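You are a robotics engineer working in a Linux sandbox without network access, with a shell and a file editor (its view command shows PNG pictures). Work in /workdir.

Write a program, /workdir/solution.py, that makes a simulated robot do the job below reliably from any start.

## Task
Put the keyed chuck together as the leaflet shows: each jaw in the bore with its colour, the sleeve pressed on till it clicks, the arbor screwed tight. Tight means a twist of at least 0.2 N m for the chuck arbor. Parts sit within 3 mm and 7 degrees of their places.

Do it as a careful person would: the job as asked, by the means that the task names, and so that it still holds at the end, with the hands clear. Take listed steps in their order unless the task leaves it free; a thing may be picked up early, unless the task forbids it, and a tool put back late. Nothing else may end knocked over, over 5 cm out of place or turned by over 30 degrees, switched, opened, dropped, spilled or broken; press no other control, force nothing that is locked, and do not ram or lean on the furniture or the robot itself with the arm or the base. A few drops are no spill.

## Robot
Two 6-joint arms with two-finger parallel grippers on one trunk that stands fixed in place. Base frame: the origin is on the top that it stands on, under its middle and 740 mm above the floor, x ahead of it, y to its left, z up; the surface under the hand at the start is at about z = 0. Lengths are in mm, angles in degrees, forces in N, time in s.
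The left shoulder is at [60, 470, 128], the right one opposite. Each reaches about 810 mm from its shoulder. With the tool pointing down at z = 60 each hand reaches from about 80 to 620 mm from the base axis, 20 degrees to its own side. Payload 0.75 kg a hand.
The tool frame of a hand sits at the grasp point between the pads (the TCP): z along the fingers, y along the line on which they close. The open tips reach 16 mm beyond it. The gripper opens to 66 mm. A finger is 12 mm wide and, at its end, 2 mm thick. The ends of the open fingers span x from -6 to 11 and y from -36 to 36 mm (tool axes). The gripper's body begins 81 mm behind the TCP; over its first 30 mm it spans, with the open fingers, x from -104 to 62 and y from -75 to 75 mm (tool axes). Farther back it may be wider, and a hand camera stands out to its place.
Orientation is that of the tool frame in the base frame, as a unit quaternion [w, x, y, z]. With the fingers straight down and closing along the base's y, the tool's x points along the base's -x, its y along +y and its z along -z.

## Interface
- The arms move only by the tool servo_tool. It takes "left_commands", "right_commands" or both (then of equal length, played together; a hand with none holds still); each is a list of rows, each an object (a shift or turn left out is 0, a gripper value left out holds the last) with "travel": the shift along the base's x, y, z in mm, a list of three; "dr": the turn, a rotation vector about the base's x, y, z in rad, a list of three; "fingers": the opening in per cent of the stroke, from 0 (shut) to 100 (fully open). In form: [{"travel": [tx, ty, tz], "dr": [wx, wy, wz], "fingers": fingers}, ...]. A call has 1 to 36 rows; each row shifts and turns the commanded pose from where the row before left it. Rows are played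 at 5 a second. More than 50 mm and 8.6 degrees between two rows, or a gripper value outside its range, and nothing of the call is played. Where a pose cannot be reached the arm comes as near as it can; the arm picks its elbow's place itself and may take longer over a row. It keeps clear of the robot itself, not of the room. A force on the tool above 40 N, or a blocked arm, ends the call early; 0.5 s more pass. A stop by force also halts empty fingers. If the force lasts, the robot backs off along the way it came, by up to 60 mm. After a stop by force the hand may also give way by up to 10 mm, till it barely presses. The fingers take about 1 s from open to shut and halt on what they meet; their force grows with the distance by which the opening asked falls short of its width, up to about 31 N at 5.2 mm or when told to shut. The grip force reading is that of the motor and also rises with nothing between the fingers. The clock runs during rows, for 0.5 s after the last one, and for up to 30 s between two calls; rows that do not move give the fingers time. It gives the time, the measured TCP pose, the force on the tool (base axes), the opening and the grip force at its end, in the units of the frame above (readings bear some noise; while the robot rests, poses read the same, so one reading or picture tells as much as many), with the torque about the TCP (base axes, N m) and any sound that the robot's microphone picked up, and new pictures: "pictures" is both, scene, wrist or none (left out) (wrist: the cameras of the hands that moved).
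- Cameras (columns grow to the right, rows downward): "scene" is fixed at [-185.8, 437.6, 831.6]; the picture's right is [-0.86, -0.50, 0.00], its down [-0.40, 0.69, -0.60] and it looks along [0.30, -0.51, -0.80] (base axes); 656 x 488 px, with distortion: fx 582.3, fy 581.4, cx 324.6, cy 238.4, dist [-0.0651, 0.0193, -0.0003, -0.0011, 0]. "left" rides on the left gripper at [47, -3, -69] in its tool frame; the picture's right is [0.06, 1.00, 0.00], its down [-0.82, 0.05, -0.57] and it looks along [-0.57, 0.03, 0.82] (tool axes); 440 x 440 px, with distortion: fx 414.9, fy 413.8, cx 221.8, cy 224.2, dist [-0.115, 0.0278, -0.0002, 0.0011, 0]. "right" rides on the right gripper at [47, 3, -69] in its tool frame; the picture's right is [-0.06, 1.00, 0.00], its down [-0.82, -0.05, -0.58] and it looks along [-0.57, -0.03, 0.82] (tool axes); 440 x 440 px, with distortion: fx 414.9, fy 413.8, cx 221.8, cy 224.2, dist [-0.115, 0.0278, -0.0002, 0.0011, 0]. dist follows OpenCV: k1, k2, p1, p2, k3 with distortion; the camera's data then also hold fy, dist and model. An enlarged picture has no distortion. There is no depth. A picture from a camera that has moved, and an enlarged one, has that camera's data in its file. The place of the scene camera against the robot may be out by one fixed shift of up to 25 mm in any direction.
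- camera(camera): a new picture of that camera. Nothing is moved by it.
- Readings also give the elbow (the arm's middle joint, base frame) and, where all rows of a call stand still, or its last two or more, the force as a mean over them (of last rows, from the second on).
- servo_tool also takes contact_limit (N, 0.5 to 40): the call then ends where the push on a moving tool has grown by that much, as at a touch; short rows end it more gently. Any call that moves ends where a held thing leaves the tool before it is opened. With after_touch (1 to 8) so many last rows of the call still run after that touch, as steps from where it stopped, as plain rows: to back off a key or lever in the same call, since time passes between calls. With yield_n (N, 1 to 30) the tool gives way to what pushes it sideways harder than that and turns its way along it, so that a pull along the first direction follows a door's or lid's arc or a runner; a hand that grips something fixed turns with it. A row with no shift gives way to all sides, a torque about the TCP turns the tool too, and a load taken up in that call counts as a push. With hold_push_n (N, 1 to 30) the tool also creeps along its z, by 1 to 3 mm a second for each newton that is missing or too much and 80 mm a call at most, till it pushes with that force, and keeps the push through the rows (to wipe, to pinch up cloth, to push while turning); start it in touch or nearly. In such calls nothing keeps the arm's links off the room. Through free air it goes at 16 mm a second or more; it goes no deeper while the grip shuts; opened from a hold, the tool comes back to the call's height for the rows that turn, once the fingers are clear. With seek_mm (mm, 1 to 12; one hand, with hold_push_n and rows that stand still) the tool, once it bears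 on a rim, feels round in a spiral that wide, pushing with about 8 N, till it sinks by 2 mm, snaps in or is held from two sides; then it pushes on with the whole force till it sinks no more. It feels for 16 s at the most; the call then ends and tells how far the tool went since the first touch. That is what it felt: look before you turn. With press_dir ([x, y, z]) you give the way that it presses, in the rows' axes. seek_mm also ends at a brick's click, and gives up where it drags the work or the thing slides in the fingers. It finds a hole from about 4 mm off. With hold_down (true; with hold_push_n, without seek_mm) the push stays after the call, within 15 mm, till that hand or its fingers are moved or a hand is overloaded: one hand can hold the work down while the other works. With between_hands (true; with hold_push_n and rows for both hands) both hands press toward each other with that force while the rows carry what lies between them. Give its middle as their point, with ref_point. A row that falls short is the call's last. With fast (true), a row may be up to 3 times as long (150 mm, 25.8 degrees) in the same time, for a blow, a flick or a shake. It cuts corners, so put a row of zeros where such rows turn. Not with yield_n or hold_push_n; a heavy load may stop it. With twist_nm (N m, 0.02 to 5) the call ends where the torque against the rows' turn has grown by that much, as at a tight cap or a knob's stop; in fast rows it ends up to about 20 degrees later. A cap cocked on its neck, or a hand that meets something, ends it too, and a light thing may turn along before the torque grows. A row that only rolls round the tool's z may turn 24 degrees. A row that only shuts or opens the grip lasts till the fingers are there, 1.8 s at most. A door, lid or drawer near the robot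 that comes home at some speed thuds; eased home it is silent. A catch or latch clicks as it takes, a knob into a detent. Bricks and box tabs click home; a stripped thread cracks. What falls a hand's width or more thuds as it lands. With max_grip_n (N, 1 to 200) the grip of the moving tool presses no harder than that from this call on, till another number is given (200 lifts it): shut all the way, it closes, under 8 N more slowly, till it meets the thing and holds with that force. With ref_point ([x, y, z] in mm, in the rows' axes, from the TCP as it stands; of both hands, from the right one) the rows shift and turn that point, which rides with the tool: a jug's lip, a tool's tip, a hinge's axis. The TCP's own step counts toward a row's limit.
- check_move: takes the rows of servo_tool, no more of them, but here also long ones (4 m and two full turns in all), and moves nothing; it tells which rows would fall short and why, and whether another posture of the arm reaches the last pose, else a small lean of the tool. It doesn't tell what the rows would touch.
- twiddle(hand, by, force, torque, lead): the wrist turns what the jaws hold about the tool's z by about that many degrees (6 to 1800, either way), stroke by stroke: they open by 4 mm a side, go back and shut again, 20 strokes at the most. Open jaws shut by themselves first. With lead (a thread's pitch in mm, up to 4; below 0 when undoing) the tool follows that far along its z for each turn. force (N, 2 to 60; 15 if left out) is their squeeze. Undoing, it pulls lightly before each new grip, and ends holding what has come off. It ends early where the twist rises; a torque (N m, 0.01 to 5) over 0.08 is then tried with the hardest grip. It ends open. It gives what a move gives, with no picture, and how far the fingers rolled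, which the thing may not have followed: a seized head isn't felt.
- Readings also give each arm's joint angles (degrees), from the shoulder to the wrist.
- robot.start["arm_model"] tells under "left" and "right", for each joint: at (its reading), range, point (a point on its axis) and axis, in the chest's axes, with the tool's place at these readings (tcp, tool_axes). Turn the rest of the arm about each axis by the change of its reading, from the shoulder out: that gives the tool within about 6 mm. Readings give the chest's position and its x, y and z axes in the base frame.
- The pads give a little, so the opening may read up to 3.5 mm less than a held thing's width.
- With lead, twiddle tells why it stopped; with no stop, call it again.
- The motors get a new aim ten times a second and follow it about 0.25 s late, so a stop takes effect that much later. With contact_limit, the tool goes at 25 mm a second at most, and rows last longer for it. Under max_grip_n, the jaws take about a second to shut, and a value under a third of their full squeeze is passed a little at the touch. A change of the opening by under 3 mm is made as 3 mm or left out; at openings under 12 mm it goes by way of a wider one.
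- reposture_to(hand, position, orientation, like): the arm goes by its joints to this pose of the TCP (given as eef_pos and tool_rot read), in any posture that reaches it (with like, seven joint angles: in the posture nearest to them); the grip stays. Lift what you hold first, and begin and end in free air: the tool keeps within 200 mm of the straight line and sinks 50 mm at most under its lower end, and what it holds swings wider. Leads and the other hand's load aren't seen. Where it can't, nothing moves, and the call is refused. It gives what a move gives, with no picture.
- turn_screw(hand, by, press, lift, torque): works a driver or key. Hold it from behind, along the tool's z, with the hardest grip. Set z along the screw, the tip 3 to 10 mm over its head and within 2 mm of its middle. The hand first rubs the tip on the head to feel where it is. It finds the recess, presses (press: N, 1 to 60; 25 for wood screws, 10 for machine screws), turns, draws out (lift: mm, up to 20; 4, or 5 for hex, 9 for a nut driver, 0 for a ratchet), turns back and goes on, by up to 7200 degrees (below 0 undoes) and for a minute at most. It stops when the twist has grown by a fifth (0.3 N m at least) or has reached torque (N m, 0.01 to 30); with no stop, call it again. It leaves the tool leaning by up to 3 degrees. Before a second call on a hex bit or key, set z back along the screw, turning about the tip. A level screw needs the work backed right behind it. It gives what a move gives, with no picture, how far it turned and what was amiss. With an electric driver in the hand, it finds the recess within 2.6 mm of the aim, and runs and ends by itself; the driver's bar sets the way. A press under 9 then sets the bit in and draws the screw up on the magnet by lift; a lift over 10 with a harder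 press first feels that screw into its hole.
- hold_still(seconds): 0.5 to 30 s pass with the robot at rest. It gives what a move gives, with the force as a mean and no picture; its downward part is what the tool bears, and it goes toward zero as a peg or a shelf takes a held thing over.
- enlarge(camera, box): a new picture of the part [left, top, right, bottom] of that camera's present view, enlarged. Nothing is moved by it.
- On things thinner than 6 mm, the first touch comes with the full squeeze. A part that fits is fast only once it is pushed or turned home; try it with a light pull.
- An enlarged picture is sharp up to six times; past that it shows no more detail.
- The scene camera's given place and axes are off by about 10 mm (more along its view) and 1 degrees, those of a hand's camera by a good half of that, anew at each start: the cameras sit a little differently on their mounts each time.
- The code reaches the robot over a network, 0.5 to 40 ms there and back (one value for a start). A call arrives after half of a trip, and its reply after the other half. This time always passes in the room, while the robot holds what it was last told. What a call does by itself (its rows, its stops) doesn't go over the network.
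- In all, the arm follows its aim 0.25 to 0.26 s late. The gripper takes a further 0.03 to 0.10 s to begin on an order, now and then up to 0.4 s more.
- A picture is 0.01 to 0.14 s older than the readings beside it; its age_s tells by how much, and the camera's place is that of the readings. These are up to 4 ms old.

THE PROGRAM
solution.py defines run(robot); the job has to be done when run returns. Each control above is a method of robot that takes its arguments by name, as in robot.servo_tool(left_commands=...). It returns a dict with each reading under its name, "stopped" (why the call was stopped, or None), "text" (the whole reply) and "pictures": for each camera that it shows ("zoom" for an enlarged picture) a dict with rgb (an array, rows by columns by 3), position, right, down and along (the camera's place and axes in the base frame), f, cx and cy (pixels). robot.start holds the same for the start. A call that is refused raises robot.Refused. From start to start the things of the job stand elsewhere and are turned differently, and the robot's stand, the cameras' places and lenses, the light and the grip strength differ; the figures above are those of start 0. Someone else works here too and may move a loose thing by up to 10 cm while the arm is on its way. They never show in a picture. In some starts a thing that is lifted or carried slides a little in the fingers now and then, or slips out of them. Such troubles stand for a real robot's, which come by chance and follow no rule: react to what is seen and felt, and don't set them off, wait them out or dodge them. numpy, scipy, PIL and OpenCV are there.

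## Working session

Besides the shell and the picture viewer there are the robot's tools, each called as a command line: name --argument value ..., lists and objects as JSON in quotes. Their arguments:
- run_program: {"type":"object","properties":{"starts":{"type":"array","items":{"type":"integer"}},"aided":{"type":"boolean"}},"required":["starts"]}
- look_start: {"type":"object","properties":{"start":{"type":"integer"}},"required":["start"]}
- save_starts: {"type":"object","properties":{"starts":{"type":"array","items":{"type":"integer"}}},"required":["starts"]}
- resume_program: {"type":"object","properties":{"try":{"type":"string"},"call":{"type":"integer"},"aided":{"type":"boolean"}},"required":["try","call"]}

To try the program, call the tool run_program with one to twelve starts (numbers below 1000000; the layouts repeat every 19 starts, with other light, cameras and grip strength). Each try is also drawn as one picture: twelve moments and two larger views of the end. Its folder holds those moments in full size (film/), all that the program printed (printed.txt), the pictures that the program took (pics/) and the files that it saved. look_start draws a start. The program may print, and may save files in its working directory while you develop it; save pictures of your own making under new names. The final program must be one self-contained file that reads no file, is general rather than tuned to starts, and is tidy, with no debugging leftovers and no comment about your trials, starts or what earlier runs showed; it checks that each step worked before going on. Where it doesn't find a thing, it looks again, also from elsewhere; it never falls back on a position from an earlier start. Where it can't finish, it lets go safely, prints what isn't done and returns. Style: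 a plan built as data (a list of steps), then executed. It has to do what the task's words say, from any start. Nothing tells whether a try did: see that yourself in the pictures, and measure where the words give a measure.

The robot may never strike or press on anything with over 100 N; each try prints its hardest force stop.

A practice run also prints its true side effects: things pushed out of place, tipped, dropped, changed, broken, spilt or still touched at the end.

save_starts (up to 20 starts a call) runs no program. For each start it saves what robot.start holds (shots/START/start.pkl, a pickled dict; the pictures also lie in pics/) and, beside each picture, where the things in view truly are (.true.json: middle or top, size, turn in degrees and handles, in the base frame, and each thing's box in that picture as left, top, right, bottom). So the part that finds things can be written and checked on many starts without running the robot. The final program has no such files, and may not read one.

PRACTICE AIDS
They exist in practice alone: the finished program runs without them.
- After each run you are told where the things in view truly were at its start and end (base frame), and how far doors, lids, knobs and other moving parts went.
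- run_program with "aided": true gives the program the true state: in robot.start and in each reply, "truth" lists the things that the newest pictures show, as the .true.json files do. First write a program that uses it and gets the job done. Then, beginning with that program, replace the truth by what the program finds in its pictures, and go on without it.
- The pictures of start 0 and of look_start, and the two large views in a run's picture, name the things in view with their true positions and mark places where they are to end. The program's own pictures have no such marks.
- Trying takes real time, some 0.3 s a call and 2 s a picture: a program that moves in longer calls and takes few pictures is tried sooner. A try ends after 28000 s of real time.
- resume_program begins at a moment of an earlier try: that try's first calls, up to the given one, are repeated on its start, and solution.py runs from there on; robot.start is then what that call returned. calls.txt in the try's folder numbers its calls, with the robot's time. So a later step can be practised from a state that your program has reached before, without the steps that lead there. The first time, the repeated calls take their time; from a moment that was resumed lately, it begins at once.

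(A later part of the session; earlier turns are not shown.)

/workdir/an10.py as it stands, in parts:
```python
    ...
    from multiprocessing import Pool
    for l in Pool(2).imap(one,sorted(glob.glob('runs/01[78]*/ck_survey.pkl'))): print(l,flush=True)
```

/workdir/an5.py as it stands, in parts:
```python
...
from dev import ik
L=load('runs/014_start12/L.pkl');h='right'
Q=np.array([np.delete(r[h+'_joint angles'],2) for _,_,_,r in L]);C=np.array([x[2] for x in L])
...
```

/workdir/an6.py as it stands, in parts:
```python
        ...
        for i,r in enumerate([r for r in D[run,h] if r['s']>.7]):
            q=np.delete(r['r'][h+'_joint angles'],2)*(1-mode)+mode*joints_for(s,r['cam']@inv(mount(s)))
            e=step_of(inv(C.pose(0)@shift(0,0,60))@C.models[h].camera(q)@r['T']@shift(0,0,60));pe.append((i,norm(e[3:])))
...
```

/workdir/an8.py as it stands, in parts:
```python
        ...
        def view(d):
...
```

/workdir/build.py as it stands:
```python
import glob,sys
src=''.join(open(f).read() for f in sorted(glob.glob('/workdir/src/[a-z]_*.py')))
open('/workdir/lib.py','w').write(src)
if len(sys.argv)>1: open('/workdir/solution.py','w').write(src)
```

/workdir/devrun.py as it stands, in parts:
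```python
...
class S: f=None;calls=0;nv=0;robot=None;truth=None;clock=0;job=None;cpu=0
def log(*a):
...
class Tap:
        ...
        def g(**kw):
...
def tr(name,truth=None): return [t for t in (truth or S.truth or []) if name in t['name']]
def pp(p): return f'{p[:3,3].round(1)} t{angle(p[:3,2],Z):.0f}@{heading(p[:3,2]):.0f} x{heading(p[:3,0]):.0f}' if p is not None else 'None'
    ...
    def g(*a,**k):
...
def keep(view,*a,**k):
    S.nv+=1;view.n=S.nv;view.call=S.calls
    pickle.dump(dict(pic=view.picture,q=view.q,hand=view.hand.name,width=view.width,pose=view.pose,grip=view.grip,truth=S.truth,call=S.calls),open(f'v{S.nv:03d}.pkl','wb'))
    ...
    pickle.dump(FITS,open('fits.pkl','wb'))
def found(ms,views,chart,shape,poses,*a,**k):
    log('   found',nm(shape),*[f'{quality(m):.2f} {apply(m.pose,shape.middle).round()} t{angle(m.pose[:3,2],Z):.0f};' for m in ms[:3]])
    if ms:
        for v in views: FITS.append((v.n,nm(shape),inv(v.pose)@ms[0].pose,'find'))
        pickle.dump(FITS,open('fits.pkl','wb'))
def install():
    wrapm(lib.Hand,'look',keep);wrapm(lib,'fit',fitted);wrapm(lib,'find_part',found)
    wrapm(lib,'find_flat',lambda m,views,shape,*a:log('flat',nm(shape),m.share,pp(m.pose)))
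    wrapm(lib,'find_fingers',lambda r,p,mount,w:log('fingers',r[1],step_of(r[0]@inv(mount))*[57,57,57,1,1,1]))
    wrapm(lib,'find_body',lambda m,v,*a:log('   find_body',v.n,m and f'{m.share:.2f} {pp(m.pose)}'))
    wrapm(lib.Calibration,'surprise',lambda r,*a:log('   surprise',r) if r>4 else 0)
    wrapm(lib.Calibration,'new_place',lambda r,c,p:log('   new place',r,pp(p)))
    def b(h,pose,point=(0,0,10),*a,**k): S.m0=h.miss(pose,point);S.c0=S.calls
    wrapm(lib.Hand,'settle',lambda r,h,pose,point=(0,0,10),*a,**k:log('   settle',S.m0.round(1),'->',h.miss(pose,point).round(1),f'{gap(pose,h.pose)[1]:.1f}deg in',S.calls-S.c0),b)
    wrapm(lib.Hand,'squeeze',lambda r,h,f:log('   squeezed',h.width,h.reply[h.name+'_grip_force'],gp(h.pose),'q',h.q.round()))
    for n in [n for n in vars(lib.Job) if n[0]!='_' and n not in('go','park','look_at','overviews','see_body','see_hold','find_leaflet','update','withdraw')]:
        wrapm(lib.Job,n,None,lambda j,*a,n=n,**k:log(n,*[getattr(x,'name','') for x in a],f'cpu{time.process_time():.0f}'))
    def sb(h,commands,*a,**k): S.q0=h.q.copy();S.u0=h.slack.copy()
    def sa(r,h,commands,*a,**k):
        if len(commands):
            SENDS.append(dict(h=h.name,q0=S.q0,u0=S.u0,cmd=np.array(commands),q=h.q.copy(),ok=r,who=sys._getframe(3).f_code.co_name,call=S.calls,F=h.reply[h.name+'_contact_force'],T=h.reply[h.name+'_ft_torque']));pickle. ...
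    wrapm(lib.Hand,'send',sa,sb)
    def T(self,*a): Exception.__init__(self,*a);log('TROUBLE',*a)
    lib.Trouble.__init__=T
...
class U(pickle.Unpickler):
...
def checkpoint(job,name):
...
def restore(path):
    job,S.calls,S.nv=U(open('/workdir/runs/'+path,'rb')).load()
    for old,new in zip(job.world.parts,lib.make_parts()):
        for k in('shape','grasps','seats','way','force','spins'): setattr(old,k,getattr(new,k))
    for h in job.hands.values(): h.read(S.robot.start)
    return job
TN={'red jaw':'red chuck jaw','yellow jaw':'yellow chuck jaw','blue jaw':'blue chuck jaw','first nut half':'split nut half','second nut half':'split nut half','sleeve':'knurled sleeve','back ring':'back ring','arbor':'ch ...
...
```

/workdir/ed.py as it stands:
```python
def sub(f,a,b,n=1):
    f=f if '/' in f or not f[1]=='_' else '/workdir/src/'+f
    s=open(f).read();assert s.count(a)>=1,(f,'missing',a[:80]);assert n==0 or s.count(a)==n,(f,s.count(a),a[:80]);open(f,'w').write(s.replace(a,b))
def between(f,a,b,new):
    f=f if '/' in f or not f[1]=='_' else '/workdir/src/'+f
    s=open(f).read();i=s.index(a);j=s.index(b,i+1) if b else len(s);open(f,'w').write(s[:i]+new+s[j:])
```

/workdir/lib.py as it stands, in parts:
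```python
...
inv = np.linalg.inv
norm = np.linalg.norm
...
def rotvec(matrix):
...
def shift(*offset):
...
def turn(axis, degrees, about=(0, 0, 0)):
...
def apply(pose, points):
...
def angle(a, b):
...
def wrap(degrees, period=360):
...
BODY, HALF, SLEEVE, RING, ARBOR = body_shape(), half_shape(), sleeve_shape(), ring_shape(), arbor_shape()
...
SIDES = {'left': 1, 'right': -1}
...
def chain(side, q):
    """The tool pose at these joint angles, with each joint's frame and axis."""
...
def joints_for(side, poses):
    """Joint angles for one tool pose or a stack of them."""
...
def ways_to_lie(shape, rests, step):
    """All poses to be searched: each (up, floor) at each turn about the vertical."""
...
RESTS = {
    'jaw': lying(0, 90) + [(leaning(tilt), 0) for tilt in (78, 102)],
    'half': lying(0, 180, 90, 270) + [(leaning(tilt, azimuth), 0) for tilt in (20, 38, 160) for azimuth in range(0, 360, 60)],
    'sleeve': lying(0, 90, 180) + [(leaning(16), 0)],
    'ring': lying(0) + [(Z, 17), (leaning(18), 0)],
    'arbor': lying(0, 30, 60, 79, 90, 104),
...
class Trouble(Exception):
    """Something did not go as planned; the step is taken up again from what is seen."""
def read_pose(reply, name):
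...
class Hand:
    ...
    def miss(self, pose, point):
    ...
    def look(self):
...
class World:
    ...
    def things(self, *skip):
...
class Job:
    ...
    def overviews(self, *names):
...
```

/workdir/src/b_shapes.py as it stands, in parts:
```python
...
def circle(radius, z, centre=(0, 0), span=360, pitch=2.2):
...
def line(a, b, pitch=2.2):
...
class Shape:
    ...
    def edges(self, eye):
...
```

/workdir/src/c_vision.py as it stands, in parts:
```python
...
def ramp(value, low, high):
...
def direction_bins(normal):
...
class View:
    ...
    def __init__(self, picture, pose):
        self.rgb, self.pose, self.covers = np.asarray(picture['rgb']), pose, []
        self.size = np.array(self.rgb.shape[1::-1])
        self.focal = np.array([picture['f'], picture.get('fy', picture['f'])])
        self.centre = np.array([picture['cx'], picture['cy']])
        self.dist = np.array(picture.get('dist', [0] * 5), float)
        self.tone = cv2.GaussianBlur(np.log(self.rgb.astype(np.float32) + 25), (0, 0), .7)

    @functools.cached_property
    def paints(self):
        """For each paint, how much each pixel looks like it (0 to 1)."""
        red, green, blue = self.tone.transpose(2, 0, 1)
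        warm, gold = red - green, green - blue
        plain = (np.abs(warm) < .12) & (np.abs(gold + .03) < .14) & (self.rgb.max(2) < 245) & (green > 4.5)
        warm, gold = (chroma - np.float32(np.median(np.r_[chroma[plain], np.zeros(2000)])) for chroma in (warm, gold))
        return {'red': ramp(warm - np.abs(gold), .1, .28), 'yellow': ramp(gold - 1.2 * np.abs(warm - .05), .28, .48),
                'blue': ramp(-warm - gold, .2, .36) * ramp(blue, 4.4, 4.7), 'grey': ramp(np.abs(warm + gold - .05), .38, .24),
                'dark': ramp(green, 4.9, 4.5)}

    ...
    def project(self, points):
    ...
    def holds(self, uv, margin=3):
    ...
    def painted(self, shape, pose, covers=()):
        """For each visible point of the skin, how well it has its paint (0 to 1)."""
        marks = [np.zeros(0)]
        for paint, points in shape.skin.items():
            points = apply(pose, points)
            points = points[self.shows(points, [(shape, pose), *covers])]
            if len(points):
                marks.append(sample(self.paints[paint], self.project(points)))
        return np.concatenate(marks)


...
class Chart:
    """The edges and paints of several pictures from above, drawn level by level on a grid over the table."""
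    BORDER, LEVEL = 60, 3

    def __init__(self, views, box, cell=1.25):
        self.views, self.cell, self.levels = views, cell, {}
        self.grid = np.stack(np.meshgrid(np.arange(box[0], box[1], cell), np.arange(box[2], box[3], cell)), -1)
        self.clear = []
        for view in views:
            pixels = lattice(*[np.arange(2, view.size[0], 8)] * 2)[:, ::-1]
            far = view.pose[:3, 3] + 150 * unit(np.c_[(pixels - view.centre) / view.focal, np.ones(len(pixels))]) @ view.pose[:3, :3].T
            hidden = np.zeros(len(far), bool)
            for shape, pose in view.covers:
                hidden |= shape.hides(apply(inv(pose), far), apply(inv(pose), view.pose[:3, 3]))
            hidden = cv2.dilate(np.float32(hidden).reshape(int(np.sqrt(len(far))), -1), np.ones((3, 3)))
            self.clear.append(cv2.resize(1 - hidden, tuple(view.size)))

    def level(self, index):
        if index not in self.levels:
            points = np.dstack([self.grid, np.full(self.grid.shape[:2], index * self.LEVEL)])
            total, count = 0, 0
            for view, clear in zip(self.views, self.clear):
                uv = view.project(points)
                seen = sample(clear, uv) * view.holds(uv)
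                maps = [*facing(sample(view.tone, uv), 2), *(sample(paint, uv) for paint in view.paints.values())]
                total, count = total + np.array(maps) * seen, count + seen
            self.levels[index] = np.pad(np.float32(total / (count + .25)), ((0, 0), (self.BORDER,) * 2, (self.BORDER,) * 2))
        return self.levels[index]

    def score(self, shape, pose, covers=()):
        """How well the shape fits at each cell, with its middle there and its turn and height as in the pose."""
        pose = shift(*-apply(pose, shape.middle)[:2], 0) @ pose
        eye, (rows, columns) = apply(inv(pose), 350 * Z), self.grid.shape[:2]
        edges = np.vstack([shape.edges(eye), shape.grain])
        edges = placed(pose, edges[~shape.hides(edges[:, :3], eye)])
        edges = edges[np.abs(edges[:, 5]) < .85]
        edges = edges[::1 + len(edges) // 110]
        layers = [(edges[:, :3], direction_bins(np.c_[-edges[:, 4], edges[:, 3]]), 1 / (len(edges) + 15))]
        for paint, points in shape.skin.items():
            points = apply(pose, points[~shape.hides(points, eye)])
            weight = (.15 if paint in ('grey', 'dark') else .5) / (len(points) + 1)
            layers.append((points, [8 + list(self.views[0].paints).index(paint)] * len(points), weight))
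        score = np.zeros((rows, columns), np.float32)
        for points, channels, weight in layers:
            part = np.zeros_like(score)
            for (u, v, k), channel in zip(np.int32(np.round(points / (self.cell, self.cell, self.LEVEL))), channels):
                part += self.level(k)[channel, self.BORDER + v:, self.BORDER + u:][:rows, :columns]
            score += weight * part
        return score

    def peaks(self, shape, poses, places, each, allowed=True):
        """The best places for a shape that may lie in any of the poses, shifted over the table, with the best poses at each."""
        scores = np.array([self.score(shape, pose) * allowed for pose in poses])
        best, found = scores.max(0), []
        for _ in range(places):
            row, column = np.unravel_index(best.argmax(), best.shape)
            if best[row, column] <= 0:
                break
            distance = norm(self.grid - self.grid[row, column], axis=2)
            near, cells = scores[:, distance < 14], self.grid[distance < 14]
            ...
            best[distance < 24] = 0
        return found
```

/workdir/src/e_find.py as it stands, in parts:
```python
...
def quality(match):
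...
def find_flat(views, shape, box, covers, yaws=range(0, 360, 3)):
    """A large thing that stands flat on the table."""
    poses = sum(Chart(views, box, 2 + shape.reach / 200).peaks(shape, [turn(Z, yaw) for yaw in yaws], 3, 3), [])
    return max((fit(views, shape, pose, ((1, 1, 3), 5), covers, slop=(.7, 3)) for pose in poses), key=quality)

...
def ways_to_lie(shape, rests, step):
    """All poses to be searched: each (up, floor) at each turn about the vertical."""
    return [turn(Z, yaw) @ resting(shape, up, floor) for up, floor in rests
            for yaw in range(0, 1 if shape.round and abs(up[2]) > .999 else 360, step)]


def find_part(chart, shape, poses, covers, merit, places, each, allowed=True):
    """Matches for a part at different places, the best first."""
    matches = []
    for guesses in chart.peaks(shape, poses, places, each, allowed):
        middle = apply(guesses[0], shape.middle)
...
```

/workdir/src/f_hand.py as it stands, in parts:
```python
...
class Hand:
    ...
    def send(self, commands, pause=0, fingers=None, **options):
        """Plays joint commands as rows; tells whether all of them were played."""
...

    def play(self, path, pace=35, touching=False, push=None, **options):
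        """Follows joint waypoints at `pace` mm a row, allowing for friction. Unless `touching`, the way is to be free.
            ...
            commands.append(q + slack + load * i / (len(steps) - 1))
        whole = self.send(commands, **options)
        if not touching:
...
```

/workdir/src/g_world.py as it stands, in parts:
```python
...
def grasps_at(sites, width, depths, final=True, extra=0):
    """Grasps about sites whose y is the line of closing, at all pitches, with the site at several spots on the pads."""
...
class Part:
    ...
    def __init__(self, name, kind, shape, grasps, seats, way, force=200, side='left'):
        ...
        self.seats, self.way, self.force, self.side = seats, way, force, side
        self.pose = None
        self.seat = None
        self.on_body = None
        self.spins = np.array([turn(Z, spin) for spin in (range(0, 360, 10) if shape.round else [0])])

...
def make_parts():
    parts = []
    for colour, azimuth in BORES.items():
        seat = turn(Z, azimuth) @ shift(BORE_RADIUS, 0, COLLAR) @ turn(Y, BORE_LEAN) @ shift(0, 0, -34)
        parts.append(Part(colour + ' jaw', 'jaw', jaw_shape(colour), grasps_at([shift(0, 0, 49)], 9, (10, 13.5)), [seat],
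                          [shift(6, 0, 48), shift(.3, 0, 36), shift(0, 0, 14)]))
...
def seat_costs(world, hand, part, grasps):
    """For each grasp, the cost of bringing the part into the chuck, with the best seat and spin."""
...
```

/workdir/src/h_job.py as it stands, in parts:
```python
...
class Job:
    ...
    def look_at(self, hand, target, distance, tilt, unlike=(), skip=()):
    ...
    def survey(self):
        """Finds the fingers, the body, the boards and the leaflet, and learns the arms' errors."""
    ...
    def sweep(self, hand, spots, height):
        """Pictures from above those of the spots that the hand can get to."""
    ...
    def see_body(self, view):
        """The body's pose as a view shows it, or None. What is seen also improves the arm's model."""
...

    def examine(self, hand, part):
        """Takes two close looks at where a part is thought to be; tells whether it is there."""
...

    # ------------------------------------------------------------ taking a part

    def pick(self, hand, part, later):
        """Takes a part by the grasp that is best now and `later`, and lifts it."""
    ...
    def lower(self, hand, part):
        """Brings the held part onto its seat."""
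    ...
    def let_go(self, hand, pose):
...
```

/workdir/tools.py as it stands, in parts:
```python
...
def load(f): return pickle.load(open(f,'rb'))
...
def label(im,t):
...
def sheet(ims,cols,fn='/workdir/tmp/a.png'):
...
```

```bash
cd /workdir; cat > an12.py <<'E'
from devrun import *
import glob
ims=[]
for a in sys.argv[1:]:
    st,name=a.split(':');job=U(open(glob.glob(f'runs/01[78]_start{st}/ck_survey.pkl')[0],'rb')).load()[0];w=job.world
    part=[p for p in w.parts if name in p.name][0];t=tr(TN[part.name],job.truth)[0];c=np.array(t['centre']);s=SIDES[part.side]
    vs=job.overviews(part.side);ch=Chart(vs,(-50,300,*sorted((s*60,s*400))),1.6);poses=ways_to_lie(part.shape,RESTS[part.kind],15)
    sc=np.array([ch.score(part.shape,p) for p in poses]);b=sc.max(0);near=norm(ch.grid-c[:2],axis=2)<9;k=sc[:,near].max(1).argmax()
    print(a,t['centre'],t['tilt'],'true',b[near].max().round(2),pp(poses[k]),'max',b.max().round(2))
    im=cv2.applyColorMap(np.uint8(np.clip(b/b.max(),0,1)*255),cv2.COLORMAP_TURBO)[...,::-1].copy();u=np.int32((c[:2]-ch.grid[0,0])/1.6);cv2.circle(im,tuple(u),10,(255,255,255),1);ims.append(label(im,a))
sheet(ims,6)
E
python an12.py 19:arbor 24:arbor 33:arbor 34:arbor 23:yellow 24:yellow
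```

```text
19:arbor [184.0, -288.0, 16.0] 108 true 0.38 [ 0.   0.  21.5] t104@-75 x-75 max 0.44
24:arbor [210.0, -178.0, 39.0] 31 true 0.33 [ 0.   0.  10.9] t30@15 x-165 max 0.44
33:arbor [171.0, -270.0, 22.0] 90 true 0.39 [ 0.   0.  21.8] t90@120 x-60 max 0.4
34:arbor [108.0, -211.0, 22.0] 90 true 0.4 [ 0.   0.  21.8] t90@-75 x105 max 0.43
23:yellow [217.0, 236.0, 36.0] 0 true 0.38 [0. 0. 9.] t0@63 x-0 max 0.59
24:yellow [173.0, 238.0, 36.0] 0 true 0.52 [0. 0. 9.] t0@63 x-0 max 0.57
```

View /workdir/tmp/a.png

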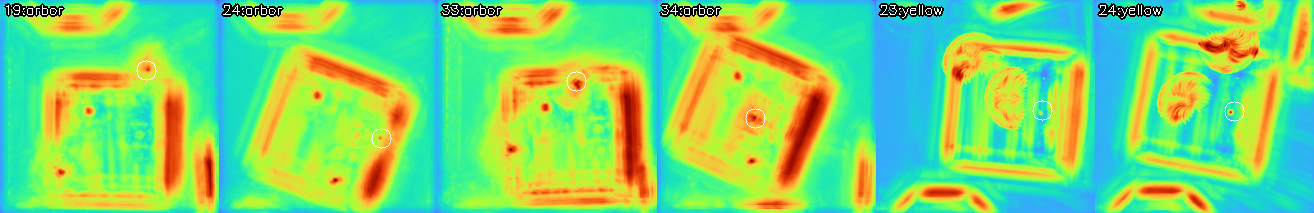

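```bash
cd /workdir; cat > t.py <<'E'
from ed import *
sub('c_vision.py','def __init__(self, views, box, cell=1.25):','def __init__(self, views, box, cell, known=()):')
sub('c_vision.py','''            self.clear.append(cv2.resize(1 - hidden, tuple(view.size)))
''','''            clear = cv2.resize(1 - hidden, tuple(view.size))
            for shape, pose in known:
                points = apply(pose, shape.curves[:, :3])
                for top, foot in zip(*(np.int32(view.project(points - drop * Z)) for drop in (0, 9))):
                    cv2.line(clear, tuple(top), tuple(foot), 0, 8)
            self.clear.append(clear)
''')
sub('c_vision.py','''drawn level by level on a grid over the table."""''','''drawn level by level on a grid over the table.

    The edges of `known` things are left out.
    """''')
between('c_vision.py','        layers = [(edges[:, :3]','        for paint, points in shape.skin','''        bins = direction_bins(np.c_[-edges[:, 4], edges[:, 3]])
        weights = (np.abs(wrap(bins[:, None] - bins, 8)) < 1.5).sum(1) ** -.7
        layers = [(edges[:, :3], bins, weights / weights.sum() * len(edges) / (len(edges) + 15))]
''')
between('c_vision.py','            layers.append((points, [8','        return score','''            layers.append((points, itertools.repeat(8 + list(self.views[0].paints).index(paint)), itertools.repeat(weight)))
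        score = np.zeros((rows, columns), np.float32)
        for points, channels, weights in layers:
            for (u, v, k), channel, weight in zip(np.int32(np.round(points / (self.cell, self.cell, self.LEVEL))), channels, weights):
                score += float(weight) * self.level(k)[channel, self.BORDER + v:, self.BORDER + u:][:rows, :columns]
''')
sub('/workdir/an10.py',"s*400))),1.6)","s*400))),1.6,w.things())")
sub('/workdir/an12.py',"s*400))),1.6)","s*400))),1.6,w.things())")
sub('f_hand.py','whole = self.send(commands, **options)','whole = self.send(commands, pause, **options)')
sub('f_hand.py','touching=False, push=None, **options','touching=False, push=None, pause=2, **options')
E
python t.py; python build.py; OMP_NUM_THREADS=1 timeout 560 python an10.py
```

```text
19 red 68 x30| yel 58 x20| blu 70 x30| fir 63 51 42(12,-3)| sle 74 x24| bac 71 x19| arb 69 x37| 35s
22 red 68 x31| yel x33 x19| blu 65 x31| fir 49(10,173) 46(6,2) x23| sle 67 x27| bac 49(2,8) x17| arb 65 x30| 36s
23 red 69 x32| yel x33 x20| blu 70 x32| fir 66 66 x36| sle 78 x21| bac 49 x19| arb 72 x47| 36s
24 red 72 x41| yel 60 x24| blu 64 x41| fir 68 64 34(10,1)| sle 73 x19| bac x54| arb 64 x24| 38s
25 red 61 x26| yel 58 x31| blu 67 x26| fir 58 50 x21| sle 74 x17| bac 62(1,8) x18| arb 70 x24| 34s
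26 red 70 x31| yel 62 x49| blu 68 x31| fir 65 60 x26| sle 69 x16| bac 62 x30| arb 60 x39| 38s
27 red 63 x31| yel 55 x25| blu 64 x31| fir 54(8,177) 50 49(12,173)| sle 80 x13| bac 58 x18| arb 68 x31| 37s
29 red 64 x34| yel x43 x33| blu 48 x34| fir 55 45 x24| sle 66 x20| bac 47(1,12) x23| arb 60 x28| 37s
30 red 36 x24| yel x28 x27| blu 51 x24| fir 48 34(4,-12) x18| sle 71 x15| bac 38(2,10) x24| arb 60 x27| 31s
31 red 67 x31| yel x24 x20| blu 66 x31| fir 55 49(9,174) 34(8,-2)| sle 72 x20| bac 60 x16| arb 64 x45| 32s
32 red 72 x37| yel 62 x31| blu 68 x37| fir 58 x55| sle 81 x18| bac 47 x25| arb 73 x38| 35s
33 red 68 x26| yel x27 x27| blu 65 x26| fir 68 64 32(12,-6)| sle 75 x23| bac 59 x18| arb 62 x31| 33s
34 red 65 x40| yel 62 x31| blu 64 x40| fir 73 45 x33| sle 70 x16| bac 45(3,8) x17| arb 59 x32| 33s
35 red x40 38(5,1)| yel 43 x26| blu 57 x40| fir 48 34(5,13) x20| sle 69 x22| bac 57(3,11) x16| arb 43(6,13) x25| 35s
36 red 73(8,1) x39| yel x20 x19| blu 65(7,2) x39| fir 65(8,1) 59(7,3) x30| sle 73 x28| bac 55 x17| arb 61 x24| 36s
37 red 48 x31| yel 53 x20| blu 57 x31| fir 53 46(12,171) x29| sle 70 x25| bac 60 x15| arb 73 x28| 37s
```

```bash
cd /workdir; cat > t.py <<'E'
from ed import *
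between('c_vision.py',"        return {'red': ramp(",'''
    @functools.cached_property
    def facing''','''        hues = {'red': ramp(warm - np.abs(gold), .1, .28), 'yellow': ramp(gold - 1.2 * np.abs(warm - .05), .28, .48),
                'blue': ramp(-warm - gold, .2, .36) * ramp(blue, 4.4, 4.7)}
        return {**{name: 2 * hue - sum(hues.values()) for name, hue in hues.items()},
                'grey': ramp(np.abs(warm + gold - .05), .38, .24), 'dark': ramp(green, 4.9, 4.5)}
''')
sub('c_vision.py','how much each pixel looks like it (0 to 1)','how much each pixel looks like it (up to 1; below 0 for a wrong colour)')
sub('c_vision.py','how well it has its paint (0 to 1)','how well it has its paint')
sub('c_vision.py','''        self.clear = []
''','''        self.clear, self.kept = [], np.ones(self.grid.shape[:2], np.float32)
''')
sub('c_vision.py','''np.pad(np.float32(total / (count + .25)), (''','''np.pad(np.float32(total / (count + .25)) * self.kept, (''')
sub('c_vision.py','''    def score(self, shape, pose, covers=()):''','''    def forget(self, points):
        """Blanks the chart around some points."""
        for u, v in np.int32((points[:, :2] - self.grid[0, 0]) / self.cell):
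            cv2.circle(self.kept, (int(u), int(v)), int(6 / self.cell), 0, -1)
        for level in self.levels.values():
            level *= np.pad(self.kept, self.BORDER)

    def score(self, shape, pose):''')
between('c_vision.py','    def peaks(self',None,'''    def peaks(self, shape, groups, places, each, allowed=True):
        """The best places for a shape that may lie in any of the poses, shifted over the table.

        For each place, it lists one pose from each of the groups that fit best there.
        """
        scores = [np.array([self.score(shape, pose) * allowed for pose in poses], np.float16) for poses in groups]
        best, found = np.max([score.max(0) for score in scores], 0), []
        while len(found) < places and best.max() > 0:
            distance, guesses = norm(self.grid - self.grid.reshape(-1, 2)[best.argmax()], axis=2), []
            for poses, score in zip(groups, scores):
                near = score[:, distance < 14]
                k, cell = np.unravel_index(near.argmax(), near.shape)
                guesses.append((near.max(), shift(*self.grid[distance < 14][cell] - apply(poses[k], shape.middle)[:2], 0) @ poses[k]))
            found.append([pose for _, pose in sorted(guesses, key=lambda guess: -guess[0])[:each]])
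            best[distance < 24] = 0
        return found
''')
sub('e_find.py','''[turn(Z, yaw) for yaw in yaws], 3, 3), [])''','''[[turn(Z, yaw) for yaw in yaws[k::4]] for k in range(4)], 3, 3), [])''')
sub('e_find.py','''    return [turn(Z, yaw) @ resting(shape, up, floor) for up, floor in rests
            for yaw in range(0, 1 if shape.round and abs(up[2]) > .999 else 360, step)]''','''    return [[turn(Z, yaw) @ pose for yaw in range(0, 1 if shape.round and abs(pose[2, 2]) > .999 else 360, step)]
            for pose in (resting(shape, up, floor) for up, floor in rests)]''')
sub('e_find.py','def find_part(chart, shape, poses,','def find_part(chart, shape, groups,')
sub('e_find.py','chart.peaks(shape, poses, places','chart.peaks(shape, groups, places')
between('h_job.py','    def examine(self','    # ------------------------------------------------------------ taking','''    def scan(self, hand, middle, parts):
        """Looks for parts on the stretch of the table about y = middle. Those made out clearly are placed first."""
        world = self.world
        views = self.sweep(hand, [(x, middle + hand.side * y) for x, y in ((205, 95), (85, 95), (85, 0), (205, 0), (205, -95), (85, -95))], 170)
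        chart = Chart(views, (-70, 330, middle - 205, middle + 205), 1.7, [*world.fixed.values(), (BODY, world.body)])
        for other in world.parts:
            if other.pose is not None:
                chart.forget(apply(other.pose, other.shape.points))
        for least in (.52, .3):
            for part in parts:
                if part.pose is None:
                    matches = find_part(chart, part.shape, ways_to_lie(part.shape, RESTS[part.kind], 15), world.things(),
                                        functools.partial(world.merit, part), 4, 7)
                    part.leads = [match.pose for match in matches if world.merit(part, match) > least]
                    if part.leads:
                        part.pose = part.leads.pop(0)
                        chart.forget(apply(part.pose, part.shape.points))

    def find_parts(self):
        for hand in self.hands.values():
            self.scan(hand, 245 * hand.side, [part for part in self.world.parts if part.side == hand.name])

    def nearer_hand(self, part, y):
        return self.hands[part.side if abs(y) < 110 else 'left' if y > 0 else 'right']

    def locate(self, part):
        """Makes sure of a part's pose; where it is not as expected, the table is searched."""
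        stretches = sorted((245, 0, -245), key=lambda y: abs(y - part.last_y))
        for middle in (None, *stretches):
            if middle is not None:
                self.scan(self.nearer_hand(part, middle), middle, [part])
            while part.pose is not None:
                if self.examine(self.nearer_hand(part, part.middle()[1]), part):
                    part.last_y, part.leads = part.middle()[1], []
                    return
                part.pose = part.leads.pop(0) if part.leads else None
        raise Trouble('the %s was not found' % part.name)

    def examine(self, hand, part):
        """Takes two close looks at where a part is thought to be; tells whether it is there."""
        world, middle, views = self.world, part.middle(), []
        for tilt in (12, 36):
            views.append(self.look_at(hand, middle, 165, tilt, views, [part.shape]))
        covers, merit = world.things(part), functools.partial(world.merit, part)
        chart = Chart(views, (middle[0] - 55, middle[0] + 55, middle[1] - 55, middle[1] + 55), 1)
        near = norm(chart.grid - middle[:2], axis=2) < 22
        matches = find_part(chart, part.shape, [[part.pose]], covers, merit, 1, 1, near)
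        if part.kind == 'half' or max(map(merit, matches), default=0) < .6:
            matches += find_part(chart, part.shape, ways_to_lie(part.shape, RESTS[part.kind], 12), covers, merit, 2, 10, near)
        matches = [match for match in matches if merit(match) > .42]
        if matches:
            part.pose = max(matches, key=merit).pose
        return bool(matches)

''')
sub('g_world.py','''        self.pose = None
        self.seat = None
        self.on_body = None
''','''        self.pose, self.seat, self.on_body = None, None, None
        self.leads, self.last_y = [], 245 * SIDES[side]
''')
sub('/workdir/devrun.py','def found(ms,views,chart,shape,poses,*a,**k):','def found(ms,chart,shape,poses,covers,merit,*a,**k):\n    views=chart.views')
sub('/workdir/devrun.py',"f'{quality(m):.2f} {apply","f'{merit(m):.2f} {apply")
sub('/workdir/devrun.py',"'update','withdraw'","'update','withdraw','nearer_hand','sweep'")
sub('/workdir/devrun.py',"    for h in job.hands.values(): h.read","        for k,v in vars(new).items(): old.__dict__.setdefault(k,v)\n    for h in job.hands.values(): h.read")
sub('/workdir/devrun.py','''    S.nv+=1;view.n''','''    log(f'   creep {np.abs(view.q-view.hand.q).max():.2f}') if np.abs(view.q-view.hand.q).max()>.07 else 0
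    S.nv+=1;view.n''')
sub('g_world.py',"grasps_at([shift(0, 0, 49)], 9, (10, 13.5)), [seat]","caps, [seat]")
sub('g_world.py','''    parts = []
    for colour''','''    parts, caps = [], grasps_at([shift(0, 0, 49)], 9, (10, 13.5))
    caps = [grasp._replace(cost=grasp.cost + 3 * (angle(grasp.pose[:3, :3] @ (-.57, 0, .82), -Z) < 16)) for grasp in caps]
    for colour''')
E
python t.py; python build.py
cat > solution.py <<'E'
import sys; sys.path.insert(0,'/workdir')
from devrun import *
@guard
def run(robot):
    job=Job(robot);job.survey();job.find_parts();checkpoint(job,'survey');w=job.world
    for part in w.parts[:5]:
        hand=job.hands['left']
        job.locate(part)
        job.pick(hand,part,seat_costs(w,hand,part,part.grasps)[0]+[g.cost for g in part.grasps])
        if 'second' in part.name: part.way[-1]=shift(4.5,0,1.5)
        home=job.lower(hand,part);log('home miss',hand.miss(home,hand.hold[:3,3]))
        if part.kind=='half': hand.look()
        job.let_go(hand,w.body@part.seat);part.on_body=part.seat
        if part.kind=='half': v=job.look_at(hand,apply(w.body,70*Z),150,12,(),[BODY]);job.see_body(v);log(tr(TN[part.name]),pp(part.pose))
        checkpoint(job,part.name.split()[0])
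E
```

```text
(no output)
```

run_program --starts '[12]' --aided true

```text
start 12: the program ran to its end; ended at 311 s after 172 calls; force stops 0; side effects: none; picture: runs/019_start12/film.png
truly, at the start (base frame, mm): chuck body on its stand middle [188.0, 10.0, 50.0], turned -9.0 degrees; red chuck jaw middle [210.0, 253.0, 36.0], turned -83.0 degrees; yellow chuck jaw middle [217.0, 198.0, 36.0], turned -83.0 degrees; blue chuck jaw middle [223.0, 143.0, 36.0], turned -83.0 degrees; split nut half middle [98.0, 167.0, 14.0], turned -23.0 degrees; split nut half middle [131.0, 289.0, 11.0], turned 112.0 degrees; back ring middle [116.0, -224.0, 20.0], turned -92.0 degrees; knurled sleeve middle [175.0, -118.0, 28.0], turned 173.0 degrees; chuck arbor middle [216.0, -288.0, 14.0], turned -97.0 degrees; chuck leaflet middle [401.0, -13.0, 133.0], turned -92.0 degrees; jaw board middle [172.0, 193.0, 16.0], turned -83.0 degrees; sleeve board middle [158.0, -178.0, 13.0], turned -92.0 degrees
truly, at the end (base frame, mm): chuck body on its stand middle [188.0, 10.0, 50.0], turned -9.0 degrees; red chuck jaw middle [189.0, 22.0, 56.0], turned 134.0 degrees; yellow chuck jaw middle [217.0, 198.0, 36.0], turned -83.0 degrees; blue chuck jaw middle [223.0, 143.0, 36.0], turned -83.0 degrees; split nut half middle [98.0, 167.0, 14.0], turned -23.0 degrees; split nut half middle [131.0, 289.0, 11.0], turned 112.0 degrees; back ring middle [116.0, -224.0, 20.0], turned -92.0 degrees; knurled sleeve middle [175.0, -118.0, 28.0], turned 173.0 degrees; chuck arbor middle [216.0, -288.0, 14.0], turned -97.0 degrees; sleeve board middle [158.0, -178.0, 13.0], turned -92.0 degrees; chuck leaflet middle [401.0, -13.0, 133.0], turned -92.0 degrees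; jaw board middle [172.0, 193.0, 16.0], turned -83.0 degrees
Traceback (most recent call last):
  File "/workdir/devrun.py", line 107, in run
    try: f(begin(robot))
         ~^^^^^^^^^^^^^^
  File "solution.py", line 8, in run
    job.locate(part)
    ~~~~~~~~~~^^^^^^
  File "/workdir/devrun.py", line 29, in g
    r=f(*a,**k)
  File "/workdir/lib.py", line 1352, in locate
    raise Trouble('the %s was not found' % part.name)
lib.Trouble: the yellow jaw was not found
```

```bash
cd /workdir; W=170 ./o | tail -n +14
```

```text
[16 24s]    creep 0.20
[18 28s]    creep 0.17
[20 31s]    creep 0.17
[20 31s] find_board left cpu4
[20 31s] flat JAW_BOARD 0.83 [176.7 198.4   1.5] t0@-89 x-82
[20 31s]    new place 1 [176.7 198.4   1.5] t0@-89 x-82
[24 44s]    creep 0.16
[26 46s]    creep 0.13
[28 48s]    creep 0.22
[30 50s]    creep 0.13
[32 52s]    creep 0.29
[32 52s] fingers 0.90 [-0.04 -0.17  0.34 -8.57 -3.39  2.88]
[32 52s] measure right cpu6
[32 52s]    find_body 14 0.79 [163.1  18.9  10.9] t5@-22 x-11
[32 52s]    new place 2 [163.1  18.9  10.9] t5@-22 x-11
[32 52s] flat LEAFLET 0.62 [415.6   5.1  -4.3] t0@-5 x-90
[34 57s]    creep 0.18
[36 60s]    creep 0.13
[38 66s]    creep 0.37
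[40 68s]    creep 0.45
[40 68s] find_board right cpu10
[40 68s] flat SLEEVE_BOARD 0.91 [ 164.8 -185.9    1.9] t0@96 x-94
[40 68s]    new place 3 [ 164.8 -185.9    1.9] t0@96 x-94
[43 78s]    creep 0.07
[46 85s]    creep 0.10
[46 85s] flat LEAFLET 0.91 [400.  -13.7   0.3] t0@91 x-92
[46 85s] find_parts cpu13
[46 85s] scan left   cpu13
[49 92s]    creep 0.12
[51 94s]    creep 0.15
[53 95s]    creep 0.18
[55 97s]    creep 0.17
[57 99s]    creep 0.17
[59 100s]    creep 0.13
[59 100s]    found JAW 0.65 [210. 253.  35.] t4; 0.46 [314. 130.  12.] t87; 0.35 [316. 152.  10.] t88;
[59 100s]    found JAW 0.26 [ 90. 275.   9.] t91; 0.23 [132. 274.   7.] t75; 0.19 [138. 313.   7.] t99;
[59 100s]    found JAW 0.63 [220. 144.  42.] t2; 0.46 [314. 130.  12.] t87; 0.35 [316. 152.  10.] t88;
[59 100s]    found HALF 0.64 [128. 290.  11.] t37; 0.56 [ 95. 167.   5.] t174; 0.29 [139. 289.  14.] t36;
[59 100s]    found HALF 0.56 [ 95. 167.   5.] t174; 0.24 [254. 277.  18.] t84; 0.18 [216. 263.   7.] t19;
[59 100s]    found JAW 0.46 [314. 130.  12.] t87; 0.36 [315. 164.  13.] t96; 0.35 [316. 152.  10.] t88;
[59 100s] scan right   cpu37
[62 129s]    creep 0.13
[64 130s]    creep 0.09
[66 132s]    creep 0.14
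[70 135s]    creep 0.15
[72 137s]    creep 0.19
[72 137s]    found SLEEVE 0.73 [ 173. -119.   29.] t0; 0.18 [ 281. -136.   25.] t92; 0.12 [ 319. -142.   27.] t22;
[72 137s]    found RING 0.60 [ 113. -227.   20.] t1; 0.17 [ 237. -266.    4.] t17; 0.16 [ 207. -195.   13.] t4;
[72 137s]    found ARBOR 0.50 [ 215. -291.   14.] t88; 0.40 [ 213. -312.   13.] t98; 0.22 [ 304. -146.   24.] t85;
[72 137s]    found ARBOR 0.50 [ 215. -291.   14.] t88; 0.40 [ 213. -312.   13.] t98; 0.22 [ 304. -146.   24.] t85;
[72 137s] CHECKPOINT survey
[72 137s] locate red jaw cpu54
[72 137s] examine left red jaw cpu54
[75 159s]    creep 0.12
[77 162s]    creep 0.10
[77 162s]    found JAW 0.65 [209. 252.  35.] t2;
[77 162s] pick left red jaw  cpu55
[80 168s]    creep 0.14
[80 168s]    fit pick JAW v[35] sh0.65 p0.91 n84 d[-0.9 -0.8  0.3] r[-0.1 -0.2  0. ]
[82 171s]    settle [ 1.  -1.5 -0.4] -> [ 0.8 -0.4 -0.3] 0.3deg in 1
[83 173s]    settle [-0.4  0.4  0.5] -> [-0.4  0.4  0.5] 0.4deg in 0
[84 174s]    squeezed 8.00 30.00 [207.9 251.1  66.7] lean2@-155 y121 q [ 55. -10. 133.   1.  55.  88.]
[86 176s]    creep 0.08
[86 176s]    fit see_hold JAW v[36] sh0.55 p0.99 n86 d[-0.2 -0.4  0.2] r[-0.8  1.  -0. ]
[86 176s] lower left red jaw cpu57
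[86 176s] present left red jaw cpu57
[88 181s]    creep 0.21
[88 181s]    fit see_hold JAW v[37] sh0.45 p0.99 n87 d[0.7 0.3 0.2] r[ 0.5 -0.5  0.1]
[94 190s]    settle [ 0.9 -0.8  0.9] -> [-0.5 -0.9  0.4] 0.3deg in 5
[95 190s]    creep 0.18
[95 190s]    fit see_hold JAW v[38] sh0.49 p0.99 n92 d[0.2 0.  0.2] r[-0.9 -0.8  0.2]
[100 197s]    settle [ 0.8 -2.3  0.5] -> [ 0.4 -0.6  0.6] 0.3deg in 4
[101 197s]    creep 0.15
[101 197s]    fit see_hold JAW v[39] sh0.52 p0.99 n93 d[ 0.3  0.6 -0.1] r[ 1.5 -0.7  0.1]
[108 205s]    settle [-0.4 -1.6  1.1] -> [2.1 0.  0.8] 1.0deg in 7
[109 208s] home miss [-1.87 -0.08 -3.53]
[109 208s] let_go left  cpu58
[111 211s] CHECKPOINT red
[111 211s] locate yellow jaw cpu58
[111 211s] examine left yellow jaw cpu58
[113 214s]    creep 0.15
[115 218s]    creep 0.10
[115 218s]    found JAW 0.41 [315. 130.  11.] t91;
[115 218s]    found JAW 0.39 [315. 133.  11.] t90; 0.11 [323. 119.  27.] t4;
[115 218s] examine left yellow jaw cpu60
[117 222s]    creep 0.12
[119 225s]    creep 0.18
[119 225s]    found JAW 0.27 [313. 165.  16.] t96;
[119 225s]    found JAW 0.36 [312. 165.   6.] t90; 0.34 [311. 153.   7.] t90;
[119 225s] examine left yellow jaw cpu61
[121 228s]    creep 0.19
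[123 231s]    creep 0.24
[123 231s]    found JAW 0.41 [315. 153.  11.] t90;
[123 231s]    found JAW 0.41 [315. 153.  11.] t90; 0.25 [328. 125.  35.] t1;
[123 231s] scan left   cpu63
[125 236s]    creep 0.11
[127 238s]    creep 0.18
[129 240s]    creep 0.19
[131 241s]    creep 0.16
[133 243s]    creep 0.17
[135 245s]    creep 0.16
[135 245s]    found JAW 0.37 [315. 153.  13.] t86; 0.22 [118. 389.   4.] t89; 0.19 [ 68. 370.   6.] t91;
[135 245s]    found JAW 0.37 [315. 153.  13.] t86; 0.22 [118. 389.   4.] t89; 0.19 [ 68. 370.   6.] t91;
[135 245s] examine left yellow jaw cpu68
[137 254s]    creep 0.43
[139 258s]    found JAW 0.34 [316. 152.   9.] t90;
[139 258s]    found JAW 0.34 [316. 152.  10.] t91;
[139 258s] scan left   cpu70
[141 262s]    creep 0.18
[143 264s]    creep 0.10
[145 266s]    creep 0.15
[147 268s]    creep 0.28
[147 268s]    found JAW 0.37 [315. 116.  11.] t92; 0.14 [ 17. -27.  28.] t11; 0.00 [-19. -23.  13.] t90;
[147 268s]    found JAW 0.37 [315. 116.  11.] t92; 0.14 [ 17. -27.  28.] t11; 0.00 [-19. -23.  13.] t90;
[147 268s] examine left yellow jaw cpu73
[149 275s]    creep 0.46
[151 278s]    creep 0.17
[151 278s]    found JAW 0.35 [315. 117.  10.] t88;
[151 278s]    found JAW 0.38 [315. 102.   9.] t101; 0.34 [315. 118.  11.] t89;
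[151 278s] scan right   cpu75
[154 285s]    creep 0.16
[156 286s]    creep 0.14
[158 288s]    creep 0.20
[160 290s]    creep 0.17
[162 292s]    creep 0.08
[164 293s]    creep 0.20
[164 293s]    found JAW 0.44 [ 308. -140.   13.] t89; 0.36 [ 305. -185.   15.] t94; 0.29 [ 119. -390.    4.] t92;
[164 293s]    found JAW 0.44 [ 308. -140.   13.] t89; 0.36 [ 305. -185.   15.] t94; 0.29 [ 119. -390.    4.] t92;
[164 293s] examine right yellow jaw cpu80
[166 302s]    creep 0.30
[168 305s]    creep 0.35
[168 305s]    found JAW 0.29 [ 307. -140.   12.] t97;
[168 305s]    found JAW 0.36 [ 304. -139.    4.] t91; 0.11 [ 316. -140.   37.] t9;
[168 305s] examine right yellow jaw cpu81
[170 308s]    creep 0.40
[172 311s]    creep 0.21
[172 311s]    found JAW 0.33 [ 306. -186.   10.] t92;
[172 311s]    found JAW 0.41 [ 303. -187.    2.] t89; 0.41 [ 303. -170.    3.] t89;
[172 311s] TROUBLE the yellow jaw was not found
[172 311s] Traceback (most recent call last):
  File "/workdir/devrun.py", line 107, in run
    try: f(begin(robot))
         ~^^^^^^^^^^^^^^
  File "solution.py", line 8, in run
    job.locate(part)
    ~~~~~~~~~~^^^^^^
  File "/workdir/devrun.py", line 29, in g
    r=f(*a,**k)
  File "/workdir/lib.py", line 1352, in locate
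    raise Trouble('the %s was not found' % part.name)
lib.Trouble: the yellow jaw was not found

[172 311s] end real 221.62 cpu 83.08
```

```bash
cd /workdir; cat > t.py <<'E'
from devrun import *
import glob
for f in sorted(glob.glob('runs/01[78]*/ck_survey.pkl'))[::2]+['runs/019_start12/ck_survey.pkl']:
    job=U(open(f,'rb')).load()[0];b=job.world.fixed['left board'][1];o=[]
    for v in job.overviews('left')[1:3]+job.overviews('left')[5:][3:4]:
        u=np.int32(v.project(apply(b,[(0,45,63),(0,-40,9),(25,45,31)]))+.5)
        if v.holds(u).all(): o.append(' '.join(f'{tuple(v.rgb[y,x].tolist())}{v.paints["yellow"][y,x]:.1f}'.replace(' ','') for x,y in u[:2]))
    print(f[9:16],*o,sep=' | ')
L=load('runs/014_start12/L.pkl');E=[]
for h,_,q,r in L:
    j=np.delete(r[h+'_joint angles'],2);p=read_pose(r,h);E.append(np.r_[joints_for(-1,p)-j,(p-chain(-1,j)[0])[:3,3],np.degrees(rotvec(p@inv(chain(-1,j)[0])))])
E=np.array(E);print(E.mean(0),'\n',E.std(0));print(E[:12].std(0))
E
python t.py
```

```text
start19 | (241,251,139)1.0 (238,227,198)0.0 | (231,217,94)1.0 (200,184,154)0.0 | (243,252,139)1.0 (238,228,200)0.0
start23 | (254,253,186)0.0 (255,255,221)0.0 | (255,255,200)0.0 (255,242,196)0.0 | (255,255,199)0.0 (254,254,229)0.0
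start25 | (255,255,144)0.8 (255,231,183)0.0 | (248,239,134)1.0 (227,192,147)0.0 | (255,255,148)0.7 (255,241,191)0.0
start27 | (243,240,139)0.6 (242,221,175)0.0 | (255,237,112)1.0 (234,198,147)0.0 | (253,247,133)1.0 (249,226,178)0.0
start30 | (255,255,171)0.5 (255,241,209)0.0 | (255,233,105)1.0 (236,206,169)0.0 | (247,248,166)0.5 (243,225,193)0.0
start32 | (233,222,112)1.0 (234,225,203)0.0 | (215,190,73)1.0 (226,212,157)0.0 | (245,237,128)1.0 (167,129,65)0.4
start34 | (255,255,138)1.0 (254,238,195)0.0 | (245,220,104)1.0 (208,178,140)0.0 | (255,255,122)1.0 (252,220,180)0.0
start36
start12 | (68,64,62)0.0 (244,237,197)0.0 | (255,247,132)1.0 (241,210,165)0.0
[ 0.01 -0.1   0.12 -0.03 -0.05  0.04 -0.08 -0.3   0.19  0.   -0.04 -0.05] 
 [0.04 0.06 0.08 0.05 0.08 0.05 0.25 0.18 0.26 0.06 0.05 0.06]
[0.01 0.05 0.08 0.04 0.07 0.05 0.09 0.12 0.22 0.07 0.04 0.06]
```

```bash
cd /workdir; cat > t.py <<'E'
from devrun import *
for s in load('runs/019_start12/sends.pkl'):
    if s['who']=='settle' and s['call']>89: print(s['call'],'u0',s['u0'],'u',s['cmd'][-1]-s['q0'],'dq',s['q']-s['q0'])
print(s['q'])
E
python t.py
```

```text
90 u0 [ 0.1   0.55  0.22  0.1  -0.12 -0.1 ] u [-0.14  0.51 -0.32 -0.14 -0.23  0.34] dq [ 0.    0.04  0.02 -0.53 -0.28  0.93]
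91 u0 [-0.1   0.48 -0.22  0.1   0.06 -0.1 ] u [ 0.24 -0.69 -0.3   0.18  0.22 -0.27] dq [ 0.39 -0.04 -0.16 -0.06 -0.22  0.25]
92 u0 [-0.1  -0.59 -0.14  0.1   0.12 -0.1 ] u [-0.26 -0.66  0.3  -0.16  0.42 -0.3 ] dq [-0.1   0.03 -0.07  0.15  0.23 -0.8 ]
93 u0 [-0.1  -0.59  0.22 -0.1   0.12  0.1 ] u [-0.24 -0.63  0.29 -0.14  0.31  0.39] dq [-0.14 -0.06  0.2   0.1   0.2   0.08]
94 u0 [-0.1  -0.58  0.09 -0.1   0.1   0.1 ] u [-0.15 -0.6  -0.29 -0.1  -0.2   0.21] dq [ 0.01 -0.06  0.02 -0.35 -0.06  0.57]
97 u0 [ 0.1   0.6  -0.22  0.1   0.12  0.1 ] u [ 0.14  0.68 -0.37  0.1  -0.49  0.16] dq [ 0.03  0.14 -0.52 -0.12  0.04  0.03]
98 u0 [ 0.1   0.54  0.15  0.1  -0.12  0.1 ] u [ 0.14  0.71  0.31  0.07 -0.19  0.25] dq [-0.01  0.08  0.   -0.01 -0.19 -0.03]
99 u0 [ 0.1   0.6   0.22  0.09 -0.01  0.1 ] u [0.15 0.63 0.31 0.07 0.22 0.3 ] dq [ 0.07  0.16 -0.01 -0.3  -0.07  0.74]
100 u0 [ 0.08  0.47  0.22  0.1   0.12 -0.1 ] u [ 0.19 -0.69  0.24  0.13  0.36 -0.29] dq [ 0.16 -0.03  0.01 -0.05  0.38 -0.1 ]
102 u0 [ 0.03 -0.6   0.22  0.1  -0.03 -0.1 ] u [ 0.01 -0.65 -0.28  0.41 -0.31 -0.29] dq [-0.02 -0.08 -0.23  0.22  0.07 -0.42]
103 u0 [ 0.04 -0.56 -0.05  0.1  -0.12  0.1 ] u [-0.17  0.68  0.33  0.34 -0.3   0.12] dq [-0.23  0.13 -0.03  0.4  -0.16 -0.01]
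104 u0 [ 0.05  0.54  0.22 -0.06 -0.12  0.1 ] u [ 0.04  0.52  0.34  0.27 -0.08 -0.31] dq [-0.05 -0.05  0.17  0.13 -0.24 -0.14]
105 u0 [ 0.09  0.57  0.18  0.1   0.12 -0.1 ] u [ 0.08 -0.66  0.33  0.25  0.22 -0.28] dq [-0.03  0.02 -0.03  0.04  0.04 -0.3 ]
106 u0 [ 0.1  -0.6   0.22  0.1   0.12  0.02] u [ 0.09 -0.66  0.33  0.26  0.22  0.04] dq [-0.11  0.03 -0.03  0.31  0.09 -0.22]
107 u0 [ 0.1  -0.6   0.22 -0.04  0.12  0.1 ] u [ 0.08 -0.65  0.33  0.21  0.19  0.1 ] dq [ 0.13 -0.08  0.4   0.31 -0.18  0.1 ]
108 u0 [-0.04 -0.57 -0.07 -0.1   0.12 -0.01] u [-0.31 -0.71 -0.26 -0.11  0.09 -0.34] dq [-0.05 -0.03 -0.02  0.15  0.06 -0.26]
[ 54.24  12.84 101.68   4.85  66.2  116.17]
```

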